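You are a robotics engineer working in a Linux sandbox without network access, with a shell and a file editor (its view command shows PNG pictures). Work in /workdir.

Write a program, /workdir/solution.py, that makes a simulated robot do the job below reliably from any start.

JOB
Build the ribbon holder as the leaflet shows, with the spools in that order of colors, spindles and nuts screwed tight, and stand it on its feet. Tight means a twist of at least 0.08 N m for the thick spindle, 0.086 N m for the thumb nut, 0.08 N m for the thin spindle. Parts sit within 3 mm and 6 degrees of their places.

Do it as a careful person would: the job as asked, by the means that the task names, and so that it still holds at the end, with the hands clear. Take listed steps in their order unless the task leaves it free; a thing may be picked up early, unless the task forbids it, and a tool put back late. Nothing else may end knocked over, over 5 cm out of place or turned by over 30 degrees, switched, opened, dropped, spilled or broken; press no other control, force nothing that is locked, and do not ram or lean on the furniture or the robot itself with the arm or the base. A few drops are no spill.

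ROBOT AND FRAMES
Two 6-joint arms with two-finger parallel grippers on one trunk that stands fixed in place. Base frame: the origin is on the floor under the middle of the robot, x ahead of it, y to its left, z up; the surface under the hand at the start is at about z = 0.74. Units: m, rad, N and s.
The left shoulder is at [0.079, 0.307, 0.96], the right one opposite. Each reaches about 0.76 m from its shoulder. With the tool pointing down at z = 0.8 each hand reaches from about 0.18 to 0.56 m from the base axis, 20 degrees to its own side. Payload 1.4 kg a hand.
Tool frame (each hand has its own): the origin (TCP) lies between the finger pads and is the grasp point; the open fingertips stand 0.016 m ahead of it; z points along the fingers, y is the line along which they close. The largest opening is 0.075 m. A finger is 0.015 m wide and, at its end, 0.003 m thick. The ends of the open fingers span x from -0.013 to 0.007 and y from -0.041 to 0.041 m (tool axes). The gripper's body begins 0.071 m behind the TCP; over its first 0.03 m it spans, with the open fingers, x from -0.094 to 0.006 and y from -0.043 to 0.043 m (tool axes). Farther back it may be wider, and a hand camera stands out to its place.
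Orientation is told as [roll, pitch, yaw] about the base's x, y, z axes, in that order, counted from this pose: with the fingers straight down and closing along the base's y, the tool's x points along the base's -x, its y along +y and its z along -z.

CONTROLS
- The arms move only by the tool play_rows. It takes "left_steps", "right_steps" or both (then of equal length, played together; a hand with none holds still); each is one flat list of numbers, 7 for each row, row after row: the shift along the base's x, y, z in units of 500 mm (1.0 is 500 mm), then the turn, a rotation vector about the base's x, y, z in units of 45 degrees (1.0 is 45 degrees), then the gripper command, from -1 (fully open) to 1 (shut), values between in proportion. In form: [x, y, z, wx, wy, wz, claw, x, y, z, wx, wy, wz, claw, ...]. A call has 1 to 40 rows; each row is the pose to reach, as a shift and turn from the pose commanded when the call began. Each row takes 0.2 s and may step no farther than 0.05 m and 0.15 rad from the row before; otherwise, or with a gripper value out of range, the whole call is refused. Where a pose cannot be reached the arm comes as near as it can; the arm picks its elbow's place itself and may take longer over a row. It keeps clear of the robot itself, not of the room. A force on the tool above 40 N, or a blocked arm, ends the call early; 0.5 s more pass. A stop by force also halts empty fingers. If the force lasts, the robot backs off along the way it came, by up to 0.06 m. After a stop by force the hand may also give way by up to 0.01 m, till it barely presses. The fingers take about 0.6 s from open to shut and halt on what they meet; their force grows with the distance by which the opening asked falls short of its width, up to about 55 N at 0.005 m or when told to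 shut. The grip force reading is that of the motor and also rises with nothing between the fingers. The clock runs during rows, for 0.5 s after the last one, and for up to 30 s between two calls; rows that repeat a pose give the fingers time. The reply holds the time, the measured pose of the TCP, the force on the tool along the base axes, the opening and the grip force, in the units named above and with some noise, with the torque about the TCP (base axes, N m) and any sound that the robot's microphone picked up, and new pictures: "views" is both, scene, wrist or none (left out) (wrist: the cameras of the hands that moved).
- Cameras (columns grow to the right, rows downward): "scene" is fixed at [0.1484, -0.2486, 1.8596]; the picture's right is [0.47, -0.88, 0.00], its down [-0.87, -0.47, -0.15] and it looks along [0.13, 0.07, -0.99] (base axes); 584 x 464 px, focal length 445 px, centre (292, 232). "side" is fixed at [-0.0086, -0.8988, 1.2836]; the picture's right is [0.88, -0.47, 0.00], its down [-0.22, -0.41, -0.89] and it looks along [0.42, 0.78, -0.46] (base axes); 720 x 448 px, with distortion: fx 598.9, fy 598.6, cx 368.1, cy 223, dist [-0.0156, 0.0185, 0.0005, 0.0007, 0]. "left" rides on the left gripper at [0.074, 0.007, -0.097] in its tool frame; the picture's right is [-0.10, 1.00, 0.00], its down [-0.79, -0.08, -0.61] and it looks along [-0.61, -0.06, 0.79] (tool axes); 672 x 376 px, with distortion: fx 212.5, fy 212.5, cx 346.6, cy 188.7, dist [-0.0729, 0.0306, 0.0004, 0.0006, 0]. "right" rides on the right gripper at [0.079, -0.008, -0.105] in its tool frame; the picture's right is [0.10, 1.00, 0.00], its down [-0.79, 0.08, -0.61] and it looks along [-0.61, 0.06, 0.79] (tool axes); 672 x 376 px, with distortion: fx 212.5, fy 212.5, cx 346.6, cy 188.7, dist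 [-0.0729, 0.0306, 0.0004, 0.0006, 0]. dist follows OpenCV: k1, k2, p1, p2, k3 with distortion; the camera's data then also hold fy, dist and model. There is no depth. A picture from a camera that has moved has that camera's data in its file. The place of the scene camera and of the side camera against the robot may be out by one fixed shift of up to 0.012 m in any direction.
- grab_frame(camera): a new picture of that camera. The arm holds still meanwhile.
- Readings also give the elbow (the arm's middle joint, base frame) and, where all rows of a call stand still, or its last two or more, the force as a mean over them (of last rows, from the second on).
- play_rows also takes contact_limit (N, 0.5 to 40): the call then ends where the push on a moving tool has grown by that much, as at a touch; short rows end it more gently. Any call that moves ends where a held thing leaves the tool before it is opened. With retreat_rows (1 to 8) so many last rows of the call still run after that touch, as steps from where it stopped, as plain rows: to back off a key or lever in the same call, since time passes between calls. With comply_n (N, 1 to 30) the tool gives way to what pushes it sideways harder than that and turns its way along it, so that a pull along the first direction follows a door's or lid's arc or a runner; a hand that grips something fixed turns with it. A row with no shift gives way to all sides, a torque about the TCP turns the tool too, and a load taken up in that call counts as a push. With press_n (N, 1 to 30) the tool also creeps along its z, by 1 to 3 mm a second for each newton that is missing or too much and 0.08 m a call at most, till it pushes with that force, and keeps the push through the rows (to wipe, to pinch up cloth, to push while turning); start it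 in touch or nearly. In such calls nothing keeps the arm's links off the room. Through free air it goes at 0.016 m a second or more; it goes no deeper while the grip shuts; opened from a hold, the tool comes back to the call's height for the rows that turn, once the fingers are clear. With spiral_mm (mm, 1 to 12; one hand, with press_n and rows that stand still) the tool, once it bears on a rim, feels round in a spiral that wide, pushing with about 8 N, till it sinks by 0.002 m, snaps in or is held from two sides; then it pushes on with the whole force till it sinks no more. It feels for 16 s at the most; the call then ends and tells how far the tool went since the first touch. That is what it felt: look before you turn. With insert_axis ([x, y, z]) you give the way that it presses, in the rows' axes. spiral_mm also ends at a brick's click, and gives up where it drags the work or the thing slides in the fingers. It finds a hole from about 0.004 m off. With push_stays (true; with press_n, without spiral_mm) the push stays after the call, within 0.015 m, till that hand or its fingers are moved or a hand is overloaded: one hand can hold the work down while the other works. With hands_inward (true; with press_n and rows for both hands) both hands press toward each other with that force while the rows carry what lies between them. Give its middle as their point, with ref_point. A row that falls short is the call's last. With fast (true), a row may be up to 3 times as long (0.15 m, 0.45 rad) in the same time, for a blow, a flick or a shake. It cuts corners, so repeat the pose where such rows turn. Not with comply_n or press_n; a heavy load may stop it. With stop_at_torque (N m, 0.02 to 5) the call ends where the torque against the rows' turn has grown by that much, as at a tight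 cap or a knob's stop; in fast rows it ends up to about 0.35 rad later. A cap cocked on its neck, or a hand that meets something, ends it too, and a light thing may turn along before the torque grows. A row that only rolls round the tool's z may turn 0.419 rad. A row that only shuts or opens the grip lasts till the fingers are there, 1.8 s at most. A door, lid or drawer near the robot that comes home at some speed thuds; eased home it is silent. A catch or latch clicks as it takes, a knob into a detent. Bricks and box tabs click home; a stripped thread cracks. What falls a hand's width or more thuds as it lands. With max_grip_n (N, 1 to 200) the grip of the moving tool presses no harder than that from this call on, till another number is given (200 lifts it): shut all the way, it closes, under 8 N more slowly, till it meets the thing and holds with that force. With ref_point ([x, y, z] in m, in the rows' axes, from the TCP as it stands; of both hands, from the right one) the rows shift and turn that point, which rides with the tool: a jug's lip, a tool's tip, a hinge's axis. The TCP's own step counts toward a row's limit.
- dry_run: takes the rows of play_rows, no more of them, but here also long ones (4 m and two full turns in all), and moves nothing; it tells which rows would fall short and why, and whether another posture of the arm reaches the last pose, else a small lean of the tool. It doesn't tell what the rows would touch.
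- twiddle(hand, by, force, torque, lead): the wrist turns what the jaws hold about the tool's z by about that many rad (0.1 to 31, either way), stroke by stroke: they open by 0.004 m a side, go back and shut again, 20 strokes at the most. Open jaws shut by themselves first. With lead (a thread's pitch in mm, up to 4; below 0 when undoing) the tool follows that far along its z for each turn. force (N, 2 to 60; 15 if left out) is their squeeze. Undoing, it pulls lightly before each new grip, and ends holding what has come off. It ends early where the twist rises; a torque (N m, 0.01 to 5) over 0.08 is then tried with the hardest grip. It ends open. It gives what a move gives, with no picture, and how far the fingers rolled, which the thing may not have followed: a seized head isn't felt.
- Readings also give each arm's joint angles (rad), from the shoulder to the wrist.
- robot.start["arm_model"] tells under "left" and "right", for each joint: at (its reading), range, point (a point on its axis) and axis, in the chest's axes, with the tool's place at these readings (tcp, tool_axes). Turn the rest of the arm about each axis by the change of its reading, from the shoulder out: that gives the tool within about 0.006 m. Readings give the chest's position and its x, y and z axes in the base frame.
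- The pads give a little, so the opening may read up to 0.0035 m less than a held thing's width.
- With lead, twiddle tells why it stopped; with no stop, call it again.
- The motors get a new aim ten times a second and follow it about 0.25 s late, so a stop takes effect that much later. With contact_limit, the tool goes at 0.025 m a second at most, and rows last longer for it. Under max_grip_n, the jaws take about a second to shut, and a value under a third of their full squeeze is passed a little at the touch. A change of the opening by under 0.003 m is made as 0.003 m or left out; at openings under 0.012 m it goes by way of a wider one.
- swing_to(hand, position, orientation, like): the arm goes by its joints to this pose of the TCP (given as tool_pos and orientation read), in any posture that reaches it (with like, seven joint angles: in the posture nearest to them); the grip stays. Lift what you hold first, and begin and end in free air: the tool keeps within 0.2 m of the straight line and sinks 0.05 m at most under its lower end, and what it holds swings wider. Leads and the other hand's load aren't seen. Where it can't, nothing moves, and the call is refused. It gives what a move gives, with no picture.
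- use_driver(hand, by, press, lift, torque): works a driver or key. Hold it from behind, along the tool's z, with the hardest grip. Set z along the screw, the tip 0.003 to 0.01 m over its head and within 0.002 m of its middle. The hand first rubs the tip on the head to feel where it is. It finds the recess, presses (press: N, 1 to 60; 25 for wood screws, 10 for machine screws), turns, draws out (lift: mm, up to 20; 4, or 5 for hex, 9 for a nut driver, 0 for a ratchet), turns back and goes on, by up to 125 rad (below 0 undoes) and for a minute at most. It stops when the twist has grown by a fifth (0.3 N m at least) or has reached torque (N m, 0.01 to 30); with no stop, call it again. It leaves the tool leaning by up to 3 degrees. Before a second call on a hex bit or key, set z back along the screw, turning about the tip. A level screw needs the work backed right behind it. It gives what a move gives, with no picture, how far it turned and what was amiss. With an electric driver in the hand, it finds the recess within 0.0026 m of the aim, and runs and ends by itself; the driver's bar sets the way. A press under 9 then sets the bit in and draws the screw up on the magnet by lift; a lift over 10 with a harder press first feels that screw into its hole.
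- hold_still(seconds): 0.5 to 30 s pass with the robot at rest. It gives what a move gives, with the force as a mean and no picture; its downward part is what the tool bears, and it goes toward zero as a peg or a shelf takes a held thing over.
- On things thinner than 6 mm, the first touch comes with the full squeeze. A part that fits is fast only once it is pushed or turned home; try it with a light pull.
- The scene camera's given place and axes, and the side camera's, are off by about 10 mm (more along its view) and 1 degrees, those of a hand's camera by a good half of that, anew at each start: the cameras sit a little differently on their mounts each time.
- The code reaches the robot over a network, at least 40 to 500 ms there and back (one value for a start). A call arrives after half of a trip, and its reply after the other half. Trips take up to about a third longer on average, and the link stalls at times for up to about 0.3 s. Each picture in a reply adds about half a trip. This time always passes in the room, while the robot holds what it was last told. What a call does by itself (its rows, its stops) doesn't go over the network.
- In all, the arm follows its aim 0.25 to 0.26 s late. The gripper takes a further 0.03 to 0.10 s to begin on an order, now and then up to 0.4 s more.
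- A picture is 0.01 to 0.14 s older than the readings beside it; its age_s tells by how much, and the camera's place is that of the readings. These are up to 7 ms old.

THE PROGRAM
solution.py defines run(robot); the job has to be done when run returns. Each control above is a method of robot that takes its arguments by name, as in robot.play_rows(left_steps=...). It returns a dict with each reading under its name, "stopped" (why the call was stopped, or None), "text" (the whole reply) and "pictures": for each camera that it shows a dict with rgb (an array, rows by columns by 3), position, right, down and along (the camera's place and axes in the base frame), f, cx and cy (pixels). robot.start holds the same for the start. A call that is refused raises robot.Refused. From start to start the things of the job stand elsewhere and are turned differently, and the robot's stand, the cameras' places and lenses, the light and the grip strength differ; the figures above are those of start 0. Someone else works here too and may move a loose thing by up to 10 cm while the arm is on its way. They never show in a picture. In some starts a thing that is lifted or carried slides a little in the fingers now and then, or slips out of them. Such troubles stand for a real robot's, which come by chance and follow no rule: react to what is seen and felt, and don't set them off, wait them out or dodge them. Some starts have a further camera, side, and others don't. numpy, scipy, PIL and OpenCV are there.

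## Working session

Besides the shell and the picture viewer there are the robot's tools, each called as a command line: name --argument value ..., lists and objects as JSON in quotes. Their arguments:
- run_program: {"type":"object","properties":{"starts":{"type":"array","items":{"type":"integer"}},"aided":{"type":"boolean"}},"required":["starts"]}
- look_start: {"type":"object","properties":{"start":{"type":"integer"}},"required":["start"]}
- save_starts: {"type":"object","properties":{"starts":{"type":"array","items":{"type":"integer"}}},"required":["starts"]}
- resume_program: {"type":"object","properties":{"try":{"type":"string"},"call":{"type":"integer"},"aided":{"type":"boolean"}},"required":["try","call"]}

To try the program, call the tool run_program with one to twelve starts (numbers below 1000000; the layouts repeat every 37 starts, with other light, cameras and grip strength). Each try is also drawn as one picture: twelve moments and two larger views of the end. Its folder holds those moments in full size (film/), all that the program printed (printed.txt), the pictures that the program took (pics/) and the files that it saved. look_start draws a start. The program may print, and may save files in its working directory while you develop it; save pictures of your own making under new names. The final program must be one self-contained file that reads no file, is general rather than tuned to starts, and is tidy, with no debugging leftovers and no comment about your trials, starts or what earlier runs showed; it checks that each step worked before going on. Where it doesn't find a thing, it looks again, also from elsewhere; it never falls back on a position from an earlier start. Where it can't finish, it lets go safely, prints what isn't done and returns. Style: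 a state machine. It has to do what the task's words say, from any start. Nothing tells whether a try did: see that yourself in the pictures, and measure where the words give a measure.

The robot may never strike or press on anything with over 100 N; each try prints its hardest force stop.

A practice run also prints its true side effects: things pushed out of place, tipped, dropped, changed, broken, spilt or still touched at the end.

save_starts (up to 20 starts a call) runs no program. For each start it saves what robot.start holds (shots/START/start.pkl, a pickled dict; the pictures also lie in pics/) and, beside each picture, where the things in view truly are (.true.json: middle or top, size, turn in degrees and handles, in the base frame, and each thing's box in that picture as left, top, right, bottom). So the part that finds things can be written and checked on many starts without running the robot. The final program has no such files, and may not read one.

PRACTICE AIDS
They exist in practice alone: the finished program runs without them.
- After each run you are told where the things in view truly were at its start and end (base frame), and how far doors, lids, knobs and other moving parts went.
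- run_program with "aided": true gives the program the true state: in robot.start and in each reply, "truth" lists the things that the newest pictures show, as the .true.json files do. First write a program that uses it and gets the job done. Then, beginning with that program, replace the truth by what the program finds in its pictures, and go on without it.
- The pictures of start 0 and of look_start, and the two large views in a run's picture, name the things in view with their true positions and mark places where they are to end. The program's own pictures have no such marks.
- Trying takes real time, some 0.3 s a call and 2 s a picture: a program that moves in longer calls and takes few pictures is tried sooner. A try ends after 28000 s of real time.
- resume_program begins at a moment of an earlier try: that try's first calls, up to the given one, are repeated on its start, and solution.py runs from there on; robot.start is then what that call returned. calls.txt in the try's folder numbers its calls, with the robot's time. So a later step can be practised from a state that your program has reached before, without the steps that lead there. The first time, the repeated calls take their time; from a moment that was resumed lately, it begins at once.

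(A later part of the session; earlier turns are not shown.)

```bash
cd /workdir/src; cat p1_geometry.py p2_arm.py
```

```text
"""Builds the ribbon holder of the leaflet with two arms and their hand cameras.

The arms' readings are some degrees off, so the program first calibrates each
arm from its own pictures of the spools. Every part is then located again
just before it is handled, measured in the fingers, and checked once it is in
place. The steps of the job are the states of the machine in class Job.
"""

import collections
import functools
import heapq
import itertools
import math

import cv2
import numpy as np
from scipy.spatial import ConvexHull
from scipy.spatial.distance import cdist
from scipy.spatial.transform import Rotation

# ---------------------------------------------------------------------------
# Geometry
# ---------------------------------------------------------------------------

UP = np.array([0.0, 0.0, 1.0])
TOOL_DOWN = np.diag([-1.0, 1.0, -1.0])


class Trouble(Exception):
    """A step did not come out as it should."""


def unit(vector):
    vector = np.asarray(vector, float)
    return vector / (np.linalg.norm(vector, axis=-1, keepdims=True) + 1e-12)


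def span(vector):
    """Length of a vector's horizontal part."""
    return math.hypot(vector[0], vector[1])


def wrap(angle):
    return (angle + math.pi) % (2 * math.pi) - math.pi


def heading(angle):
    return np.array([math.cos(angle), math.sin(angle), 0.0])


def bearing(vector):
    return math.atan2(vector[1], vector[0])


def angle_between(first, second):
    return math.acos(float(np.clip(unit(first) @ unit(second), -1, 1)))


def turn(vector):
    """Rotation matrix of a rotation vector."""
    return cv2.Rodrigues(np.asarray(vector, float))[0]


def turn_vector(matrix):
    return Rotation.from_matrix(matrix).as_rotvec()


def turn_between(first, second):
    """The least rotation that takes one direction to another."""
    return turn(unit(np.cross(first, second)) * angle_between(first, second))


def about(axis, angles):
    """Rotation matrices about a coordinate axis, for an array of angles."""
    angles = np.asarray(angles, float)
    i, j = (axis + 1) % 3, (axis + 2) % 3
    out = np.zeros(angles.shape + (3, 3))
    out[..., axis, axis] = 1
    out[..., i, i] = out[..., j, j] = np.cos(angles)
    out[..., j, i] = np.sin(angles)
    out[..., i, j] = -out[..., j, i]
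    return out


class Pose:
    """A rigid frame: its origin p and its axes, the columns of R."""

    def __init__(self, p=(0, 0, 0), R=None):
        self.p = np.array(p, float)
        self.R = np.eye(3) if R is None else np.array(R, float)

    def __call__(self, points):
        return np.asarray(points, float) @ self.R.T + self.p

    def __matmul__(self, other):
        return Pose(self(other.p), self.R @ other.R)

    def inverse(self):
        return Pose(-self.R.T @ self.p, self.R.T)

    def shifted(self, shift):
        return Pose(self.p + shift, self.R)

    def turned(self, rotation, centre=None):
        centre = self.p if centre is None else centre
        return Pose(centre + rotation @ (self.p - centre), rotation @ self.R)

    def backed(self, distance):
        return self.shifted(-distance * self.axis)

    def toward(self, other, part):
        rotation = turn(part * turn_vector(other.R @ self.R.T))
        return Pose(self.p + part * (other.p - self.p), rotation @ self.R)

    @property
    def axis(self):
        return self.R[:, 2]

    @property
    def yaw(self):
        return bearing(self.R[:, 0])


# ---------------------------------------------------------------------------
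# Kinematics. Joints: base, shoulder, elbow, wrist pitch, wrist yaw, roll.
# ---------------------------------------------------------------------------

ROOT = {"left": np.array([0.06, 0.3, 0.96]), "right": np.array([0.06, -0.3, 0.96])}
SHOULDER_OUT, UPPER_ARM, WRIST_LINK = 0.02, 0.264, 0.074
FOREARM, FOREARM_BEND = math.hypot(0.245, 0.06), math.atan2(0.06, 0.245)
HUB_TO_TCP = np.array([0.044, 0.0, 0.1663])
LOWEST_JOINTS = np.array([-2.2, -1.0, 0.55, -1.48, -1.48, -2.0])
HIGHEST_JOINTS = np.array([2.2, 2.0, 2.7, 1.48, 1.48, 2.0])


def chain(hand, joints):
    """Shoulder, elbow, wrist, hub and TCP, and the tool's axes, for joint vectors."""
    base, shoulder, elbow, wrist, yaw, roll = np.moveaxis(np.asarray(joints, float), -1, 0)
    plane = about(2, base)
    pitch = shoulder + elbow + wrist
    points = [ROOT[hand] + SHOULDER_OUT * plane[..., 0]]
    for length, slope in ((UPPER_ARM, shoulder),
                          (FOREARM, shoulder + elbow - FOREARM_BEND), (WRIST_LINK, pitch)):
        points.append(points[-1] + length * (plane @ about(1, slope))[..., 2])
    axes = plane @ about(1, pitch - math.pi) @ about(0, -yaw) @ TOOL_DOWN @ about(2, roll)
    points.append(points[-1] + axes @ HUB_TO_TCP)
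    return points, axes


def forward(hand, joints):
    points, axes = chain(hand, joints)
    return Pose(points[-1], axes)


def inverse(hand, pose):
    """Joint vector for a tool pose; beyond reach the elbow comes out straight."""
    x, y, z = pose.p - pose.R @ HUB_TO_TCP - ROOT[hand]
    base = math.atan2(y, x)
    axes = about(2, -base) @ pose.R
    yaw = -math.asin(min(1.0, max(-1.0, axes[1, 2])))
    pitch = math.atan2(-axes[0, 2], -axes[2, 2]) + math.pi
    rest = (about(1, pitch - math.pi) @ about(0, -yaw) @ TOOL_DOWN).T @ axes
    out = math.hypot(x, y) - SHOULDER_OUT - WRIST_LINK * math.sin(pitch)
    up = z - WRIST_LINK * math.cos(pitch)
    cosine = (out * out + up * up - UPPER_ARM ** 2 - FOREARM ** 2) / (2 * UPPER_ARM * FOREARM)
    bend = math.acos(min(1.0, max(-1.0, cosine)))
    shoulder = math.atan2(out, up) - math.atan2(
        FOREARM * math.sin(bend), UPPER_ARM + FOREARM * math.cos(bend))
    elbow = bend + FOREARM_BEND
    return np.array([base, shoulder, elbow, pitch - shoulder - elbow, yaw,
                     math.atan2(rest[1, 0], rest[0, 0])])


def joint_room(joints):
    """How far the joint nearest to an end of its working range is from it."""
    return float(np.min(np.minimum(joints - LOWEST_JOINTS, HIGHEST_JOINTS - joints)))


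def gravity_load(joints):
    """Rough torque of the arm's own weight on each joint."""
    points, axes = chain("right", joints)
    plane = about(2, joints[..., 0])
    yaw_axis = (plane @ about(1, joints[..., 1:4].sum(-1)))[..., 0]
    masses = [(mass, (near + far) / 2)
              for mass, near, far in zip((1.2, 1.0, 0.65), points, points[1:])]
    masses.append((0.9, points[3] + 0.035 * axes[..., 2]))
    load = np.zeros(joints.shape)
    for joint, axis in enumerate((plane[..., 1],) * 3 + (yaw_axis,), 1):
        for mass, centre in masses[joint - 1:]:
            lever = centre - points[joint - 1]
            load[..., joint] += 9.81 * mass * (
                lever[..., 0] * axis[..., 1] - lever[..., 1] * axis[..., 0])
    return load


def joint_errors(errors, joints):
    """True minus read joint angles: an offset, sag under load, and play."""
    offset, sag, play = errors
    load = gravity_load(joints + offset)
    return offset + sag * load + play * np.tanh(load / 0.1)


def read_pose(reply, hand):
    axes = Rotation.from_euler("xyz", reply[hand + "_orientation"]).as_matrix() @ TOOL_DOWN
    return Pose(reply[hand + "_tool_pos"], axes)

# ---------------------------------------------------------------------------
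# Arms
# ---------------------------------------------------------------------------

WIDEST = 0.075
# Per joint: the size of a shake that frees it, and how far it trails a steady motion.
FRICTION = np.array([0.007, 0.028, -0.018, 0.016, 0.012, 0.012])
LAG = np.array([0.005, 0.023, 0.014, 0.011, 0.01, 0.01])
# How far a joint may be sent beyond its working range.
OVERREACH = np.array([0.05, 0.05, 0.25, 0.05, 0.05, 0.05])
RESTING = np.array([0.0, 0.0, 1.5, 1.3, 0.0, 0.0])


class Link:
    """The robot, with its newest readings."""

    def __init__(self, robot):
        self.robot = robot
        self.reply = robot.start

    def call(self, name, **arguments):
        try:
            reply = getattr(self.robot, name)(**arguments)
        except self.robot.Refused as refusal:
            raise Trouble(f"{name} was refused: {refusal}") from refusal
        if "left_tool_pos" in reply:
            self.reply = reply
        return reply


class Arm:
    """One arm: its calibration, and moves to true poses.

    Rows count from the pose last commanded, which the readings don't give;
    `aim` is the running estimate of it. Friction holds the joints short of
    the aim, so exact moves end in a fading shake that frees them. `berth` is
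    the extra gap kept to the robot's trunk, near which it refuses poses.
    """

    def __init__(self, link, hand):
        self.link, self.hand = link, hand
        self.aim = read_pose(link.reply, hand)
        self.aim_known = False
        self.claw = -1.0
        self.berth = 0.0
        self.errors = np.zeros((3, 6))
        picture = link.reply["pictures"][hand]
        axes = np.column_stack([picture["right"], picture["down"], picture["along"]])
        camera = Pose(picture["position"], Rotation.from_matrix(axes).as_matrix())
        self.given_mount = self.mount = self.aim.inverse() @ camera
        self.load = self.held = self.origin = None

    def reading(self, name):
        return np.array(self.link.reply[f"{self.hand}_{name}"])

    @property
    def opening(self):
        return float(self.reading("gripper_width"))

    @property
    def joints(self):
        return inverse(self.hand, read_pose(self.link.reply, self.hand))

    @property
    def aimed_joints(self):
        return inverse(self.hand, self.aim)

    @property
    def pose(self):
        return self.true_pose(self.joints)

    def true_pose(self, joints):
        return forward(self.hand, joints + joint_errors(self.errors, joints))

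    def solve(self, pose):
        """The joint readings at which the tool truly has this pose."""
        true = inverse(self.hand, pose)
        joints = true - self.errors[0]
        for _ in range(2):
            joints = true - joint_errors(self.errors, joints)
        return joints

    def steps(self, poses):
        """The rows, as the robot takes them, that lead through some readings of the pose."""
        steps, turned = [], np.zeros(3)
        for pose in poses:
            shortest = turn_vector(pose.R @ self.aim.R.T)
            turned = min(shortest, shortest - 2 * math.pi * unit(shortest),
                         key=lambda vector: np.linalg.norm(vector - turned))
            steps += [*(pose.p - self.aim.p) / 0.5, *turned / (math.pi / 4), self.claw]
        return {self.hand + "_steps": [float(step) for step in steps]}

    def play(self, rows, **options):
        """Plays joint vectors, with more put between where need be; returns why it stopped, if it did."""
        rows = list(np.clip(rows, LOWEST_JOINTS - OVERREACH, HIGHEST_JOINTS + OVERREACH))
        if not options.get("fast"):
            rows = self.rows_through(rows, 0.0485)
        for first in range(0, len(rows), 40):
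            poses = [forward(self.hand, joints) for joints in rows[first:first + 40]]
            reply = self.link.call("play_rows", **self.steps(poses), **options)
            self.aim = poses[-1]
            if reply["stopped"]:
                self.lose_aim()
                return reply["stopped"]
            if "out of reach" in reply["text"]:
                self.lose_aim()
                self.berth = min(self.berth + 0.002, 0.008)
                raise Trouble(f"a pose was out of the {self.hand} arm's reach")
        return None

    def is_allowed(self, joints):
        """Asks the robot whether it would take a posture that is near its own body."""
        halfway = forward(self.hand, (0.5 * joints[0], 0.5, 1.5, 1.14, 0, joints[5] / 2))
        steps = self.steps([halfway, forward(self.hand, joints)])
        return "last pose" not in self.link.call("dry_run", **steps)["text"]

    def lose_aim(self):
        self.aim, self.aim_known = read_pose(self.link.reply, self.hand), False

    def playable(self, rows, step=0.048):
        """Whether each row is near enough to the one before it."""
        points, axes = chain(self.hand, rows)
        moved = np.linalg.norm(np.diff(points[-1], axis=0), axis=1)
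        traces = np.einsum("nij,nij->n", axes[1:], axes[:-1])
        return moved.max() < step and traces.min() > 1 + 2 * math.cos(0.145)

    def clears_trunk(self, rows):
        (*_, tcps), axes = chain(self.hand, rows)
        near = tcps[:, 0] < 0.32
        points = hand_skin(self.opening) @ axes[near].transpose(0, 2, 1) + tcps[near, None]
        return TRUNK.distance(points).min(initial=1) > 0.003

    def rows_to(self, start, goal, step=0.04):
        """Joint vectors from start to goal, spaced within the limits of a row."""
        for count in itertools.count(1):
            rows = np.linspace(start, goal, count + 1)
            if self.playable(rows, step):
                return list(rows[1:])

    def rows_through(self, stations, step):
        return [row for start, goal in zip([self.aimed_joints, *stations], stations)
                for row in self.rows_to(start, goal, step)]

    def follow(self, stations, step=0.04):
        """Goes through free air by way of these joint vectors."""
        rows = self.rows_through(stations, step)
        for first in range(0, len(rows), 22):
            stopped = self.play(rows[first:first + 22])
            if stopped:
                raise Trouble(f"the {self.hand} arm was stopped: {stopped}")

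    def shake(self, path, fading=10, free=True, **options):
        """Follows joint vectors with a shake that fades out at the last of them.

        Where the hand ends `free` of contact, its readings correct the aim.
        """
        middles = np.array([self.aimed_joints, *path, *[path[-1]] * (fading + 1)])
        sizes = np.array([0, 1.3, *[2.5] * (len(path) - 1), *np.linspace(2.5, 0.8, fading), 0])
        signs = (-1.0) ** np.arange(len(sizes))
        for most in np.arange(2.5, 0, -0.15):
            rows = middles + np.outer(np.minimum(sizes, most) * signs, FRICTION)
            if self.playable(rows) and self.clears_trunk(rows[1:]):
                break
        stopped = self.play(rows[1:], **options)
        if stopped:
            raise Trouble(f"the {self.hand} arm was stopped: {stopped}")
        if free:
            reached = read_pose(self.link.reply, self.hand)
            trust = np.clip(np.linalg.norm(reached.p - self.aim.p) / 0.005, 0.35, 1.0)
            self.aim = self.aim.toward(reached, trust if self.aim_known else 1.0)
            self.aim_known = True

    def line(self, goal, step):
        """Joint vectors along the straight way from the pose aimed at to another."""
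        start = self.true_pose(self.aimed_joints)
        length = max(np.linalg.norm(goal.p - start.p),
                     0.15 * np.linalg.norm(turn_vector(goal.R @ start.R.T)))
        count = max(1, math.ceil(length / step))
        return [self.solve(start.toward(goal, part / count)) for part in range(1, count + 1)]

    def slide(self, goal, step=0.005, **options):
        """Goes straight to a pose, shaking on the way so as to keep to the line."""
        self.shake(self.line(goal, step), **options)

    def relax(self):
        """Stops pressing on anything."""
        self.slide(self.pose, 0.008, fading=3, free=False)

    def settle(self, goal, within=0.0015):
        """Comes to rest at a pose close by, in free air."""
        for _ in range(3):
            self.slide(goal, 0.01)
            if span(self.pose.p - goal.p) < within:
                return

    def sweep(self, poses, **options):
        """Moves steadily through poses, with each joint led by what it would trail.

        A stop on torque takes its axis from a call's first row, so the way to
        the first pose is then a call of its own.
        """
        rows = np.array([self.solve(pose) for pose in poses])
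        led = rows + LAG * np.tanh(np.gradient(rows, axis=0) / 0.002)
        start = self.rows_to(self.aimed_joints, led[0])
        if "stop_at_torque" in options:
            return self.play(start) or self.play([*led[1:], rows[-1]], **options)
        return self.play([*start, *led[1:], rows[-1]], **options)

    def look(self):
        """The picture of the last call, if it took one, or else a new one."""
        pictures = self.link.reply.get("pictures") or {}
        if self.hand not in pictures:
            pictures = self.link.call("grab_frame", camera=self.hand)["pictures"]
        return View(self, pictures[self.hand])

    def set_opening(self, opening, **options):
        self.claw = float(np.clip(1 - 2 * opening / WIDEST, -1, 1))
        self.play([self.aimed_joints], **options)

    def grip(self, thing, force):
        """Shuts the fingers on a thing and checks that it is between them."""
        self.set_opening(0.0, max_grip_n=force)
        for _ in range(2):
            if self.opening > thing.width + 0.002:
                self.play([self.aimed_joints] * 3)
        if not self.holds(thing):
            raise Trouble(f"the fingers missed the {thing.name}")

    def holds(self, thing):
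        return self.claw > 0.99 and thing.width - 0.0045 < self.opening < thing.width + 0.003

    def take_up(self, thing, held):
        self.load, self.held, self.origin, self.aim_known = thing, held, self.pose @ held, False

    def let_go(self, room):
        """Opens the fingers by some room on each side of the load."""
        thing, self.load = self.load, None
        thing.pose, self.aim_known = self.pose @ self.held, False
        self.set_opening(thing.width + 2 * room)
```

```bash
cd /workdir/src; cat p3_shapes.py p6_scene.py p7_survey.py
```

```text
# ---------------------------------------------------------------------------
# Shapes of the parts and of the hand
# ---------------------------------------------------------------------------


def circle(radius, height, centre=(0, 0), count=32, brighter=0):
    """Edge samples round a level circle: point, tangent, and whether it is signed.

    `brighter` is 1 where the outside is whiter, -1 the inside, 0 if unknown.
    """
    angles = np.arange(count) * 2 * math.pi / count
    out = np.column_stack([np.cos(angles), np.sin(angles), np.zeros(count)])
    return np.column_stack([radius * out + (*centre, height),
                            np.cross(UP, out) * (brighter or 1), np.full(count, abs(brighter))])


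def segment(start, end, spacing=0.004):
    start, end = np.asarray(start, float), np.asarray(end, float)
    count = max(1, round(np.linalg.norm(end - start) / spacing))
    points = start + (np.arange(count)[:, None] + 0.5) / count * (end - start)
    return np.column_stack([points, np.tile(unit(end - start), (count, 1)), np.zeros(count)])


class Solid:
    """The convex hull of some points, for tests of distance and of sight."""

    def __init__(self, corners):
        self.corners = np.array(corners, float)
        self.hull = ConvexHull(self.corners)
        planes = np.unique(self.hull.equations.round(6), axis=0)
        self.normals, self.offsets = planes[:, :3], planes[:, 3]
        self.middle = self.corners.mean(0)
        self.reach = np.linalg.norm(self.corners - self.middle, axis=1).max()

    @functools.lru_cache(maxsize=64)
    def skin(self, spacing):
        """Points spread over the surface, the corners among them."""
        shares = np.linspace(0, 1, 2 + int(4 * self.reach / spacing))
        mixes = np.array([(a, b, 1 - a - b) for a in shares for b in shares if a + b < 1.001])
        points = (mixes @ self.corners[self.hull.simplices]).reshape(-1, 3)
        kept = np.unique((points / spacing).round(), axis=0, return_index=True)[1]
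        return np.vstack([self.corners, points[kept]])

    def distance(self, points):
        return (points @ self.normals.T + self.offsets).max(-1)

    def hides(self, eye, points, grown):
        """Which lines of sight from the eye pass through the solid."""
        at_eye = self.normals @ eye + self.offsets - grown
        at_point = points @ self.normals.T + self.offsets - grown
        crossing = at_eye / (at_eye - at_point + 1e-12)
        enters = np.where(at_eye > 0, np.where(at_point > 0, 2, crossing), 0).max(-1)
        leaves = np.where((at_eye <= 0) & (at_point > 0), crossing, 1).min(-1)
        return enters < leaves

    def edges(self, eye):
        return np.zeros((0, 7))


def box(low, high):
    return Solid(list(itertools.product(*zip(low, high))))


class Cylinder(Solid):
    """Stands along z; `rims` are the heights at which an end's edge shows."""

    def __init__(self, radius, low, high, centre=(0, 0), rims=()):
        super().__init__(np.vstack([circle(radius, z, centre, 20)[:, :3] for z in (low, high)]))
        self.radius, self.low, self.high = radius, low, high
        self.centre, self.rims = np.array(centre, float), rims

    def edges(self, eye):
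        away = eye[:2] - self.centre
        half = math.acos(min(1.0, self.radius / (span(away) + 1e-9)))
        lines = [circle(self.radius, z, self.centre, 8 + int(1500 * self.radius)) for z in self.rims]
        for side in (-1, 1) if half else ():
            x, y = self.centre + self.radius * heading(bearing(away) + side * half)[:2]
            lines.append(segment((x, y, self.low + 0.002), (x, y, self.high - 0.002)))
        return np.vstack(lines + [super().edges(eye)])


class Plate(Solid):
    """A flat piece with a convex outline, which runs counterclockwise."""

    def __init__(self, outline, low, high):
        super().__init__([(x, y, z) for x, y in outline for z in (low, high)])
        self.outline, self.low, self.high = np.array(outline), low, high

    def edges(self, eye):
        """The outline as the eye sees it."""
        lines = []
        near, far = (self.high, self.low) if eye[2] > self.low else (self.low, self.high)
        for start, end in zip(self.outline, np.roll(self.outline, -1, axis=0)):
            along, to_eye = end - start, eye[:2] - start
            side_shows = along[0] * to_eye[1] < along[1] * to_eye[0]
            for z in (near, far) if side_shows else (near,):
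                lines.append(segment((*start, z), (*end, z), 0.005))
        return np.vstack(lines)


class Thing:
    """Something in the room: solids and face markings in its own frame.

    A part also has the `width` at which it is gripped, and a round one the
    level `tips` down to which the fingers reach along its side.
    """

    def __init__(self, name, solids, marks=(), pose=None):
        self.name, self.solids, self.pose = name, list(solids), pose
        self.marks = np.vstack([np.zeros((0, 7)), *marks])
        self.plain_solids = []

    @property
    def all_solids(self):
        return self.solids + self.plain_solids

    @property
    def bottom(self):
        """The lowest point of the thing's axis, in its own frame."""
        return UP * min(solid.corners[:, 2].min() for solid in self.all_solids)

    def edges(self, eye):
        """Edge samples that the thing itself doesn't hide from an eye in its frame."""
        edges = np.vstack([self.marks] + [solid.edges(eye) for solid in self.solids])
        for solid in self.solids:
            edges = edges[~solid.hides(eye, edges[:, :3], -0.0005)]
        for solid in self.plain_solids:
            edges = edges[~solid.hides(eye, edges[:, :3], 0.0015)]
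        return edges


TABLE, BOARD = 0.74, 0.749
PANEL, BODY, STUD = 0.012, 0.104, 0.024
HOLE = {"thick": (0.008, -0.04), "thin": (0.008, 0.04), "rail": (-0.03, 0.0)}
ROD_RADIUS = {"thick": 0.011, "thin": 0.007, "rail": 0.007}
ROD_FOOT = {"thick": (0.005, 0.01), "thin": (0.003, 0.01), "rail": (0.004, 0.0105)}
NUT_RADIUS, NUT_HEIGHT, NUT_HEAD = 0.014, 0.016, 0.0105
# Radii of the bore, the inner and outer edge of the coloured ring and the rim; height.
BROAD, NARROW = (0.012, 0.0164, 0.0248, 0.028, 0.033), (0.008, 0.0124, 0.0218, 0.025, 0.02)
# Each ribbon's colour as a share of the spool's white, and its spool's size.
SPOOLS = {
    "pink": ((1.01, 0.73, 0.89), NARROW), "orange": ((0.94, 0.56, 0.29), NARROW),
    "teal": ((0.28, 0.66, 0.71), NARROW), "blue": ((0.29, 0.43, 0.76), NARROW),
    "purple": ((0.49, 0.36, 0.68), NARROW), "red": ((0.75, 0.29, 0.29), BROAD),
    "yellow": ((1.0, 0.9, 0.37), BROAD), "green": ((0.34, 0.58, 0.39), BROAD),
}
NUTS = ("nut 1", "nut 2")
HOLDER = "threaded panel"
LOOSE = (*SPOOLS, *NUTS)


def make_spool(name, size, pose=None):
    """The frame's origin is the middle of the upper face."""
    _, inner, outer, rim, height = size
    spool = Thing(name, [Solid(Cylinder(rim, -height, 0).corners)],
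                  [circle(inner, 0, brighter=-1), circle(outer, 0, brighter=1)], pose)
    spool.size, spool.height = size, height
    spool.width, spool.tips = 2 * rim, max(-0.018, 0.006 - height)
    return spool


def nut_head(top, centre=(0, 0)):
    return Cylinder(NUT_RADIUS - 0.0002, top - NUT_HEAD, top, centre, rims=(top, top - NUT_HEAD))


def make_nut(name, pose=None):
    """The frame's origin is the middle of the upper face."""
    nut = Thing(name, [nut_head(0), Solid(Cylinder(0.008, -NUT_HEIGHT, -NUT_HEAD).corners)],
                [circle(0.003, 0, count=12, brighter=1)], pose)
    nut.height, nut.width, nut.tips = NUT_HEIGHT, 2 * NUT_RADIUS, -NUT_HEAD
    return nut


def panel_outline():
    """The straight edge, the foot, is at x = -0.045."""
    half = [(-0.045, -0.088)] + [
        (0.02 + 0.025 * math.sin(a), -0.0535 - 0.025 * math.cos(a))
        for a in np.linspace(0.15, math.pi / 2, 6)]
    return half + [(x, -y) for x, y in reversed(half)]


def make_panel(name, pose=None):
    """The frame's origin is the middle of the face with the holes in view."""
    radii = {"thick": 0.0035, "thin": 0.0035, "rail": 0.0042}
    if name == HOLDER:
        radii.update(thick=0.008, thin=0.006)
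    marks = [circle(radius, z, HOLE[hole], 12) for hole, radius in radii.items() for z in (0, -PANEL)]
    panel = Thing(name, [Plate(panel_outline(), -PANEL, 0)], marks, pose)
    panel.width, panel.handles = PANEL, {}
    return panel


def rod_solids(name, centre=(0, 0)):
    """A spindle or the rail, standing on the lower end of its body; the edges are chamfered."""
    shoulder = BODY - 0.0015
    radius, tip = (0.0037, BODY + 0.0095) if name == "rail" else (0.003, BODY + STUD - 0.0007)
    return [Cylinder(ROD_RADIUS[name], 0, shoulder, centre, rims=(0.0005, shoulder)),
            Cylinder(radius, BODY, tip, centre, rims=(tip,))]


def make_rod(name, pose=None):
    radius, length = ROD_FOOT[name]
    rod = Thing(name, rod_solids(name), pose=pose)
    rod.plain_solids.append(Cylinder(radius, -length, -0.002))
    rod.width, rod.tips = 2 * ROD_RADIUS[name], BODY - 0.02
    return rod


# A finger's corners, with y counted outward from its inner face.
FINGER = np.array([(0.007, 0, 0.016), (0.007, 0.003, 0.016), (-0.013, 0, 0.016),
                   (-0.013, 0.003, 0.016), (0.006, 0, -0.071), (0.006, 0.018, -0.06),
                   (-0.09, 0, -0.06), (-0.09, 0.018, -0.06), (-0.09, 0, -0.071)])
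FINGERS = {side: Solid(FINGER * (1, side, 1)) for side in (-1, 1)}
PALM = box((-0.094, -0.045, -0.101), (0.006, 0.045, -0.069))
TRUNK = box((-0.3, -0.43, 0), (0.167, 0.43, 0.866))


def hand_skin(opening):
    """Points spread over the fingers and the palm, in the tool's frame."""
    fingers = [finger.skin(0.008) + (0, side * opening / 2, 0) for side, finger in FINGERS.items()]
    return np.vstack([*fingers, PALM.skin(0.014)])

# ---------------------------------------------------------------------------
# The scene, and ways through it
# ---------------------------------------------------------------------------

BOARD_HALF = np.array([0.19, 0.44])
RACK_X, RACK_Y, RACK_TOP = -0.125, {"thick": -0.26, "thin": -0.31, "rail": -0.36}, 0.014
ROOM = Thing("room", [box((-1, -2, 0), (2, 2, TABLE)), box((-0.3, -0.42, 0), (0.125, 0.42, 0.92)),
                      box((-0.1, -0.06, 0), (0.08, 0.06, 2))], pose=Pose())
# Within this space the robot may refuse a pose, to keep clear of itself.
NEAR_BODY = box((-0.3, -0.55, 0), (0.17, 0.55, 1.04))


def make_board(pose):
    """The board with its two racks and, behind it, the space of the leaflet."""
    outline = [BOARD_HALF * signs for signs in ((-1, -1), (1, -1), (1, 1), (-1, 1))]
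    board = Thing("board", [Plate(outline, TABLE - BOARD, 0)], pose=pose)
    board.plain_solids = [
        box((-0.142, -0.385, 0), (-0.108, -0.235, RACK_TOP)),
        box((-0.012, -0.355, 0), (0.022, -0.245, 0.017)),
        Solid([(x, y, z) for y in (-0.5, 0.5)
               for x, z in ((0.205, -0.01), (0.36, 0.25), (0.36, 0.8), (0.6, 0.8), (0.6, -0.01))])]
    return board


def arm_points(arm, joints, opening, laden=True):
    """Centres and radii of spheres that cover a hand, its load and its forearm."""
    joints = joints + joint_errors(arm.errors, joints)
    (_, elbow, wrist, hub, tcp), axes = chain(arm.hand, joints)
    tool = Pose(tcp, axes)
    skin = [hand_skin(opening)]
    if arm.load and laden:
        skin += [arm.held(solid.skin(0.01)) for solid in arm.load.all_solids]
    camera = arm.mount((0, 0, -0.008))
    groups = [(tool(np.vstack(skin)), 0.0), (tool([camera]), 0.024),
              (tool(np.linspace(camera, (-0.01, 0, -0.12), 4)), 0.015),
              (np.linspace(tool((-0.044, 0, -0.12)), hub, 2), 0.045),
              (np.array([hub, wrist, hub + 0.04 * unit(wrist - elbow)]), 0.05),
              (np.linspace(wrist, elbow, 5), 0.045)]
    return (np.vstack([points for points, _ in groups]),
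            np.concatenate([np.full(len(points), radius) for points, radius in groups]))


class Scene:
    """What is known of the things on the table."""

    def __init__(self, arms):
        self.arms, self.things, self.board = arms, {}, None

    @property
    def racks(self):
        return Thing("racks", self.board.plain_solids, pose=self.board.pose)

    def standing(self, *but):
        """The things that are neither in a hand nor excepted."""
        held = [arm.load for arm in self.arms]
        return [thing for thing in self.things.values() if thing not in but and thing not in held]

    def screens(self, thing):
        """All other things, which may hide one from a camera; the loads are where the hands are."""
        for arm in self.arms:
            if arm.load:
                arm.load.pose = arm.pose @ arm.held
        return [other for other in self.things.values() if other is not thing]

    def clearance(self, arm, joints, opening=None, but=()):
        """The least gap between an arm and anything else, counted up to 0.05 m."""
        opening = arm.opening if opening is None else opening
        points, radii = arm_points(arm, joints, opening, arm.load not in but)
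        gap = 0.05
        low, high = points.min(0) - 0.1, points.max(0) + 0.1
        if points[points[:, 2] < 0.97, 0].min(initial=1) < 0.27:
            # The robot judges by its readings how near it is to itself.
            as_read = forward(arm.hand, joints) @ arm.true_pose(joints).inverse()
            berth = arm.berth + np.interp(points[:, 2], (0.775, 0.825), (0.002, 0.015))
            gap = min(gap, *((TRUNK.distance(each) - radii - berth).min() for each in (points, as_read(points))))
        fixtures = [thing for thing in (ROOM, self.board) if thing and thing not in but]
        for thing in fixtures + self.standing(*but):
            local = None
            for solid in thing.all_solids:
                middle = thing.pose(solid.middle)
                if np.linalg.norm(middle - middle.clip(low, high)) < solid.reach:
                    local = thing.pose.inverse()(points) if local is None else local
                    gap = min(gap, (solid.distance(local) - radii).min())
        for other in self.arms:
            if other not in (arm, *but) and np.linalg.norm(other.pose.p - points[0]) < 0.5:
                theirs, sizes = arm_points(other, other.joints, other.opening)
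                mine, theirs = (np.vstack([np.column_stack(both)[:-16:6], np.column_stack(both)[-16:]])
                                for both in ((points, radii), (theirs, sizes)))
                gaps = cdist(mine[:, :3], theirs[:, :3]) - mine[:, 3:] - theirs[:, 3]
                gap = min(gap, gaps.min() - 0.005)
        return float(gap)

    def allows(self, arm, joints):
        points, radii = arm_points(arm, joints, WIDEST, False)
        return (NEAR_BODY.distance(points) > radii).all() or arm.is_allowed(joints)

    def route(self, arm, goal, but=()):
        """Stations of a clear way from where an arm is to some joint readings."""
        start = arm.aimed_joints
        ends = [(forward(arm.hand, end).p, self.clearance(arm, end, but=but)) for end in (start, goal)]

        def risk(first, second):
            """By how much a leg's gaps are less than wanted; near the ends, less is wanted."""
            shortfall = 0.0
            for joints in arm.rows_to(first, second, 0.02):
                place, gap = forward(arm.hand, joints).p, self.clearance(arm, joints, but=but)
                wanted = min(room - 0.003 + 0.15 * max(0, np.linalg.norm(place - end) - 0.03)
                             for end, room in ends)
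                if gap < min(0.007, wanted):
                    return math.inf
                shortfall = max(shortfall, min(0.025, wanted) - gap)
            return shortfall

        def escapes(joints):
            pose = forward(arm.hand, joints)
            raised = [inverse(arm.hand, pose.backed(back).shifted(rise * UP)).clip(LOWEST_JOINTS, HIGHEST_JOINTS)
                      for back, rise in ((0, 0.04), (0, 0.09), (0, 0.15), (0.035, 0.02))]
            drawn_in = [np.array([joints[0], *(q + part * (RESTING - q))[1:4], *joints[4:]])
                        for q, part in ((raised[0], 0.4), (raised[1], 1.0))]
            return [joints, *raised, *drawn_in, drawn_in[1] * (1, 1, 1, 1, 0, 0)]

        nodes = escapes(start) + escapes(goal)[::-1]
        queue, done = [(0.0, [0], True)], set()
        while queue[0][0] < math.inf:
            cost, path, checked = heapq.heappop(queue)
            if path[-1] in done:
                continue
            if not checked:
                heapq.heappush(queue, (cost + 150 * risk(nodes[path[-2]], nodes[path[-1]]), path, True))
            elif path[-1] == len(nodes) - 1:
                return [nodes[index] for index in path[1:]]
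            else:
                done.add(path[-1])
                for index, node in enumerate(nodes):
                    step = np.linalg.norm((node - nodes[path[-1]]) * (1, 1, 1, 0.6, 0.6, 0.3))
                    heapq.heappush(queue, (cost + step + 0.05, path + [index], False))
        raise Trouble(f"there is no clear way for the {arm.hand} arm")

    def travel(self, arm, goal, but=()):
        """Takes an arm through free air to a pose or to joint readings."""
        joints = arm.solve(goal) if isinstance(goal, Pose) else goal
        arm.follow(self.route(arm, joints, but), 0.03 if arm.load else 0.04)

    def view_from(self, arm, goal):
        self.travel(arm, goal)
        arm.shake([arm.aimed_joints], views="wrist")
        return arm.look()

    def park(self, arm):
        parked = RESTING + (0.5 * np.sign(ROOT[arm.hand][1]), 0, 0, 0, 0, 0)
        if np.abs(arm.joints - parked).max() > 0.1:
            self.travel(arm, parked)

    def make_way(self, arm):
        """Parks the other arm."""
        self.park(self.arms[1 - self.arms.index(arm)])

    def on_board(self, points, margin=0.0):
        return (np.abs(self.board.pose.inverse()(points)[..., :2]) < BOARD_HALF - margin).all()

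# ---------------------------------------------------------------------------
# Finding things
# ---------------------------------------------------------------------------

# Postures of the right arm, high over the table, from which to look first.
LOOKOUTS = np.array([
    (-0.75, 0.1, 1.8, 1.4, 0.1, -0.7), (-0.35, 0.45, 1.35, 1.45, 0.0, -1.2),
    (-0.1, -0.25, 2.0, 1.4, 0.0, 0.0), (0.15, 0.55, 1.2, 1.45, 0.15, 1.4),
    (0.45, 0.0, 1.85, 1.4, -0.15, 0.2), (0.6, 0.5, 1.15, 1.45, 0.0, -0.9),
    (0.95, 0.3, 1.5, 1.4, 0.0, 0.2)])
MIRROR = {"right": np.ones(6), "left": np.array([-1, 1, 1, 1, -1, -1])}
# How far a pose may be off, in three shifts and three turns.
LYING = (0.01, 0.01, 0.001, 0.005, 0.005, 0.1)
LYING_NEAR = (0.01, 0.01, 0.002, 0.015, 0.015, 0.1)
STANDING = (0.01, 0.01, 0.0004, 0.1, 0.1, 0.0)
IN_SLOT = (0.01, 0.01, 0.002, 0.01, 0.05, 0.05)
IN_HAND = (0.002, 0.001, 0.002, 0.015, 0.03, 0.02)
PANEL_MARKS = {"panel 1": (-0.035, -0.07, 0), "panel 2": (-0.035, 0.07, 0), "panel 3": (0.035, 0, 0)}
# The plain panel in its rack, in the board's frame.
RACKED = Pose((0.011, -0.3, 0.045), [(0, 0, 1), (0, -1, 0), (1, 0, 0)])


def nearest_views(views, thing, pose, count):
    """The views that show most of a thing, from closest by."""
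    def worth(view):
        return len(view.outline(thing, pose)[0]) / np.linalg.norm(view.camera.p - pose.p)
    return sorted(views, key=worth)[-count:]


def pin_down(thing, views, start, reach, spread, others=(), yaws=(0.0,)):
    """A thing's pose within some reach of a guess, and the share of its edges met."""
    starts = [start.turned(about(2, yaw)) for yaw in yaws]
    pose, _ = search(thing, views, starts, grid(max(0.0015, reach / 20), reach, reach), others)
    pose, met, count = fit(thing, views, pose, spread, others)
    return pose, met * min(1.0, count / 24)


def find_flat_panel(panel, views):
    warmth = warmth_map(views, [BOARD + PANEL]).clip(0, 0.6)
    best = (0.0, None)
    for guess, _ in itertools.islice(footprints(
            warmth, panel.solids, -PANEL / 2, np.radians(np.arange(0, 360, 6))), 3):
        guess = guess.shifted((BOARD + PANEL) * UP)
        near = nearest_views(views, panel, guess, 3)
        for half_turn in (0, math.pi):
            pose, met = pin_down(panel, near, guess.turned(about(2, half_turn)), 0.012, LYING)
            best = max(best, (met, pose), key=lambda pair: pair[0])
    return best[1] if best[0] > 0.4 else None


def find_board(views):
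    """The board's pose, from the wood that stands in its racks and from its edges."""
    warmth = warmth_map(views, BOARD + np.array([0.04, 0.06, 0.08])).clip(0, 0.4)
    stock = [solid for name, y in RACK_Y.items() for solid in rod_solids(name, (RACK_X, y))]
    stock.append(Solid(RACKED(make_panel("plain panel").solids[0].corners)))
    board = Thing("board", make_board(None).solids)
    best = (0.0, None)
    for guess, _ in itertools.islice(footprints(
            warmth, stock, 0.06, np.radians(np.arange(-15, 16, 3))), 3):
        starts = [guess.shifted(BOARD * UP).turned(about(2, yaw), guess((-0.06, -0.3, 0)))
                  for yaw in np.radians(np.arange(-4, 4.1, 1))]
        pose, _ = search(board, views, starts, grid(0.004, 0.016, 0.024))
        pose, met, _ = fit(board, views, pose, LYING, reaches=(5, 3, 2, 1.5))
        best = max(best, (met, pose), key=lambda pair: pair[0])
        if met > 0.4:
            break
    return best[1] if best[0] > 0.2 else None


def find_nuts(views, scene):
    """Poses of what looks like a thumb nut and is nothing else that is known."""
    known = [thing for thing in scene.standing() if thing.name not in NUTS]
    warmth = warmth_map(views, [BOARD + 0.011], known).clip(0.5, 1.3)
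    found = []
    for pose, contrast in footprints(warmth, [Cylinder(0.012, -1e-3, 1e-3)], 0, [0.0], 0.009):
        pose = pose.shifted((BOARD + NUT_HEIGHT) * UP)
        on_table = (np.abs(scene.board.pose.inverse()(pose.p)[:2]) < BOARD_HALF + (0.04, 0.1)).all()
        apart = all(solid.distance(thing.pose.inverse()(pose.p - 0.008 * UP)) > 0.008
                    for thing in known for solid in thing.solids)
        if contrast > 0.2 and on_table and apart:
            found.append(pose)
    return found


def mark_spools(view):
    view.marks.update({name: view.camera.inverse() @ pose
                       for name, pose in spot_spools(view).items()})


def mark_panel(view, panel, others):
    """Notes where a picture has the threaded panel, if it shows it well."""
    if np.linalg.norm(view.camera.p - panel.pose.p) > 0.45:
        return
    pose, _ = search(panel, [view], [panel.pose], grid(0.002, 0.02, 0.02), others)
    pose, met, count = fit(panel, [view], pose, (0.01,) * 3 + (0.03,) * 3, others)
    if met > 0.7 and count > 110:
        view.marks.update({name: view.camera.inverse() @ pose @ Pose(point)
                           for name, point in PANEL_MARKS.items()})


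def postures_facing(arm, points, count=12000):
    """Many postures over the table that show some of the points.

    Returns them, the camera's places, and its distances to the points it shows.
    """
    low, high = (-1.0, 0.0, 0.7, -0.7, -0.5, -1.9), (1.2, 1.2, 1.9, 0.25, 0.5, 1.9)
    postures = np.random.default_rng(0).uniform(low, high, (count, 6)) * MIRROR[arm.hand]
    postures[:, 3] += math.pi - postures[:, 1] - postures[:, 2]
    (*_, tcps), axes = chain(arm.hand, postures + joint_errors(arm.errors, postures))
    local = arm.mount.inverse()(np.einsum("nji,nmj->nmi", axes, points - tcps[:, None]))
    x, y, z = np.moveaxis(local, -1, 0)
    shown = (np.abs(x) < 1.2 * z) & (-0.7 * z < y) & (y < 0.4 * np.abs(x) - 0.2 * z)
    kept = shown.any(1) & (np.abs(postures[:, 3]) < HIGHEST_JOINTS[3] - 0.02)
    distances = np.where(shown, np.linalg.norm(local, axis=2), np.inf)
    return postures[kept], (tcps + axes @ arm.mount.p)[kept], distances[kept]


def varied_postures(scene, arm, landmarks, count, used):
    """Postures, as unlike each other and those used as may be, that show landmarks from near by."""
    choices = []
    for joints, _, distances in itertools.islice(zip(*postures_facing(arm, landmarks)), 1500):
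        if (np.isfinite(distances).sum() >= 3 and 0.82 < arm.true_pose(joints).p[2] < 0.96
                and scene.clearance(arm, joints) > 0.04):
            choices.append((joints, np.linalg.norm(1 / np.maximum(distances, 0.22))))
    chosen = []
    while choices and len(chosen) < count:
        chosen.append(max(choices, key=lambda choice: choice[1] * min(
            [2.0] + [np.linalg.norm((choice[0] - joints) * (1.5, 2, 2, 2, 2, 0.6))
                     for joints in used + chosen]))[0])
    return sorted(chosen, key=lambda joints: joints[5])
```

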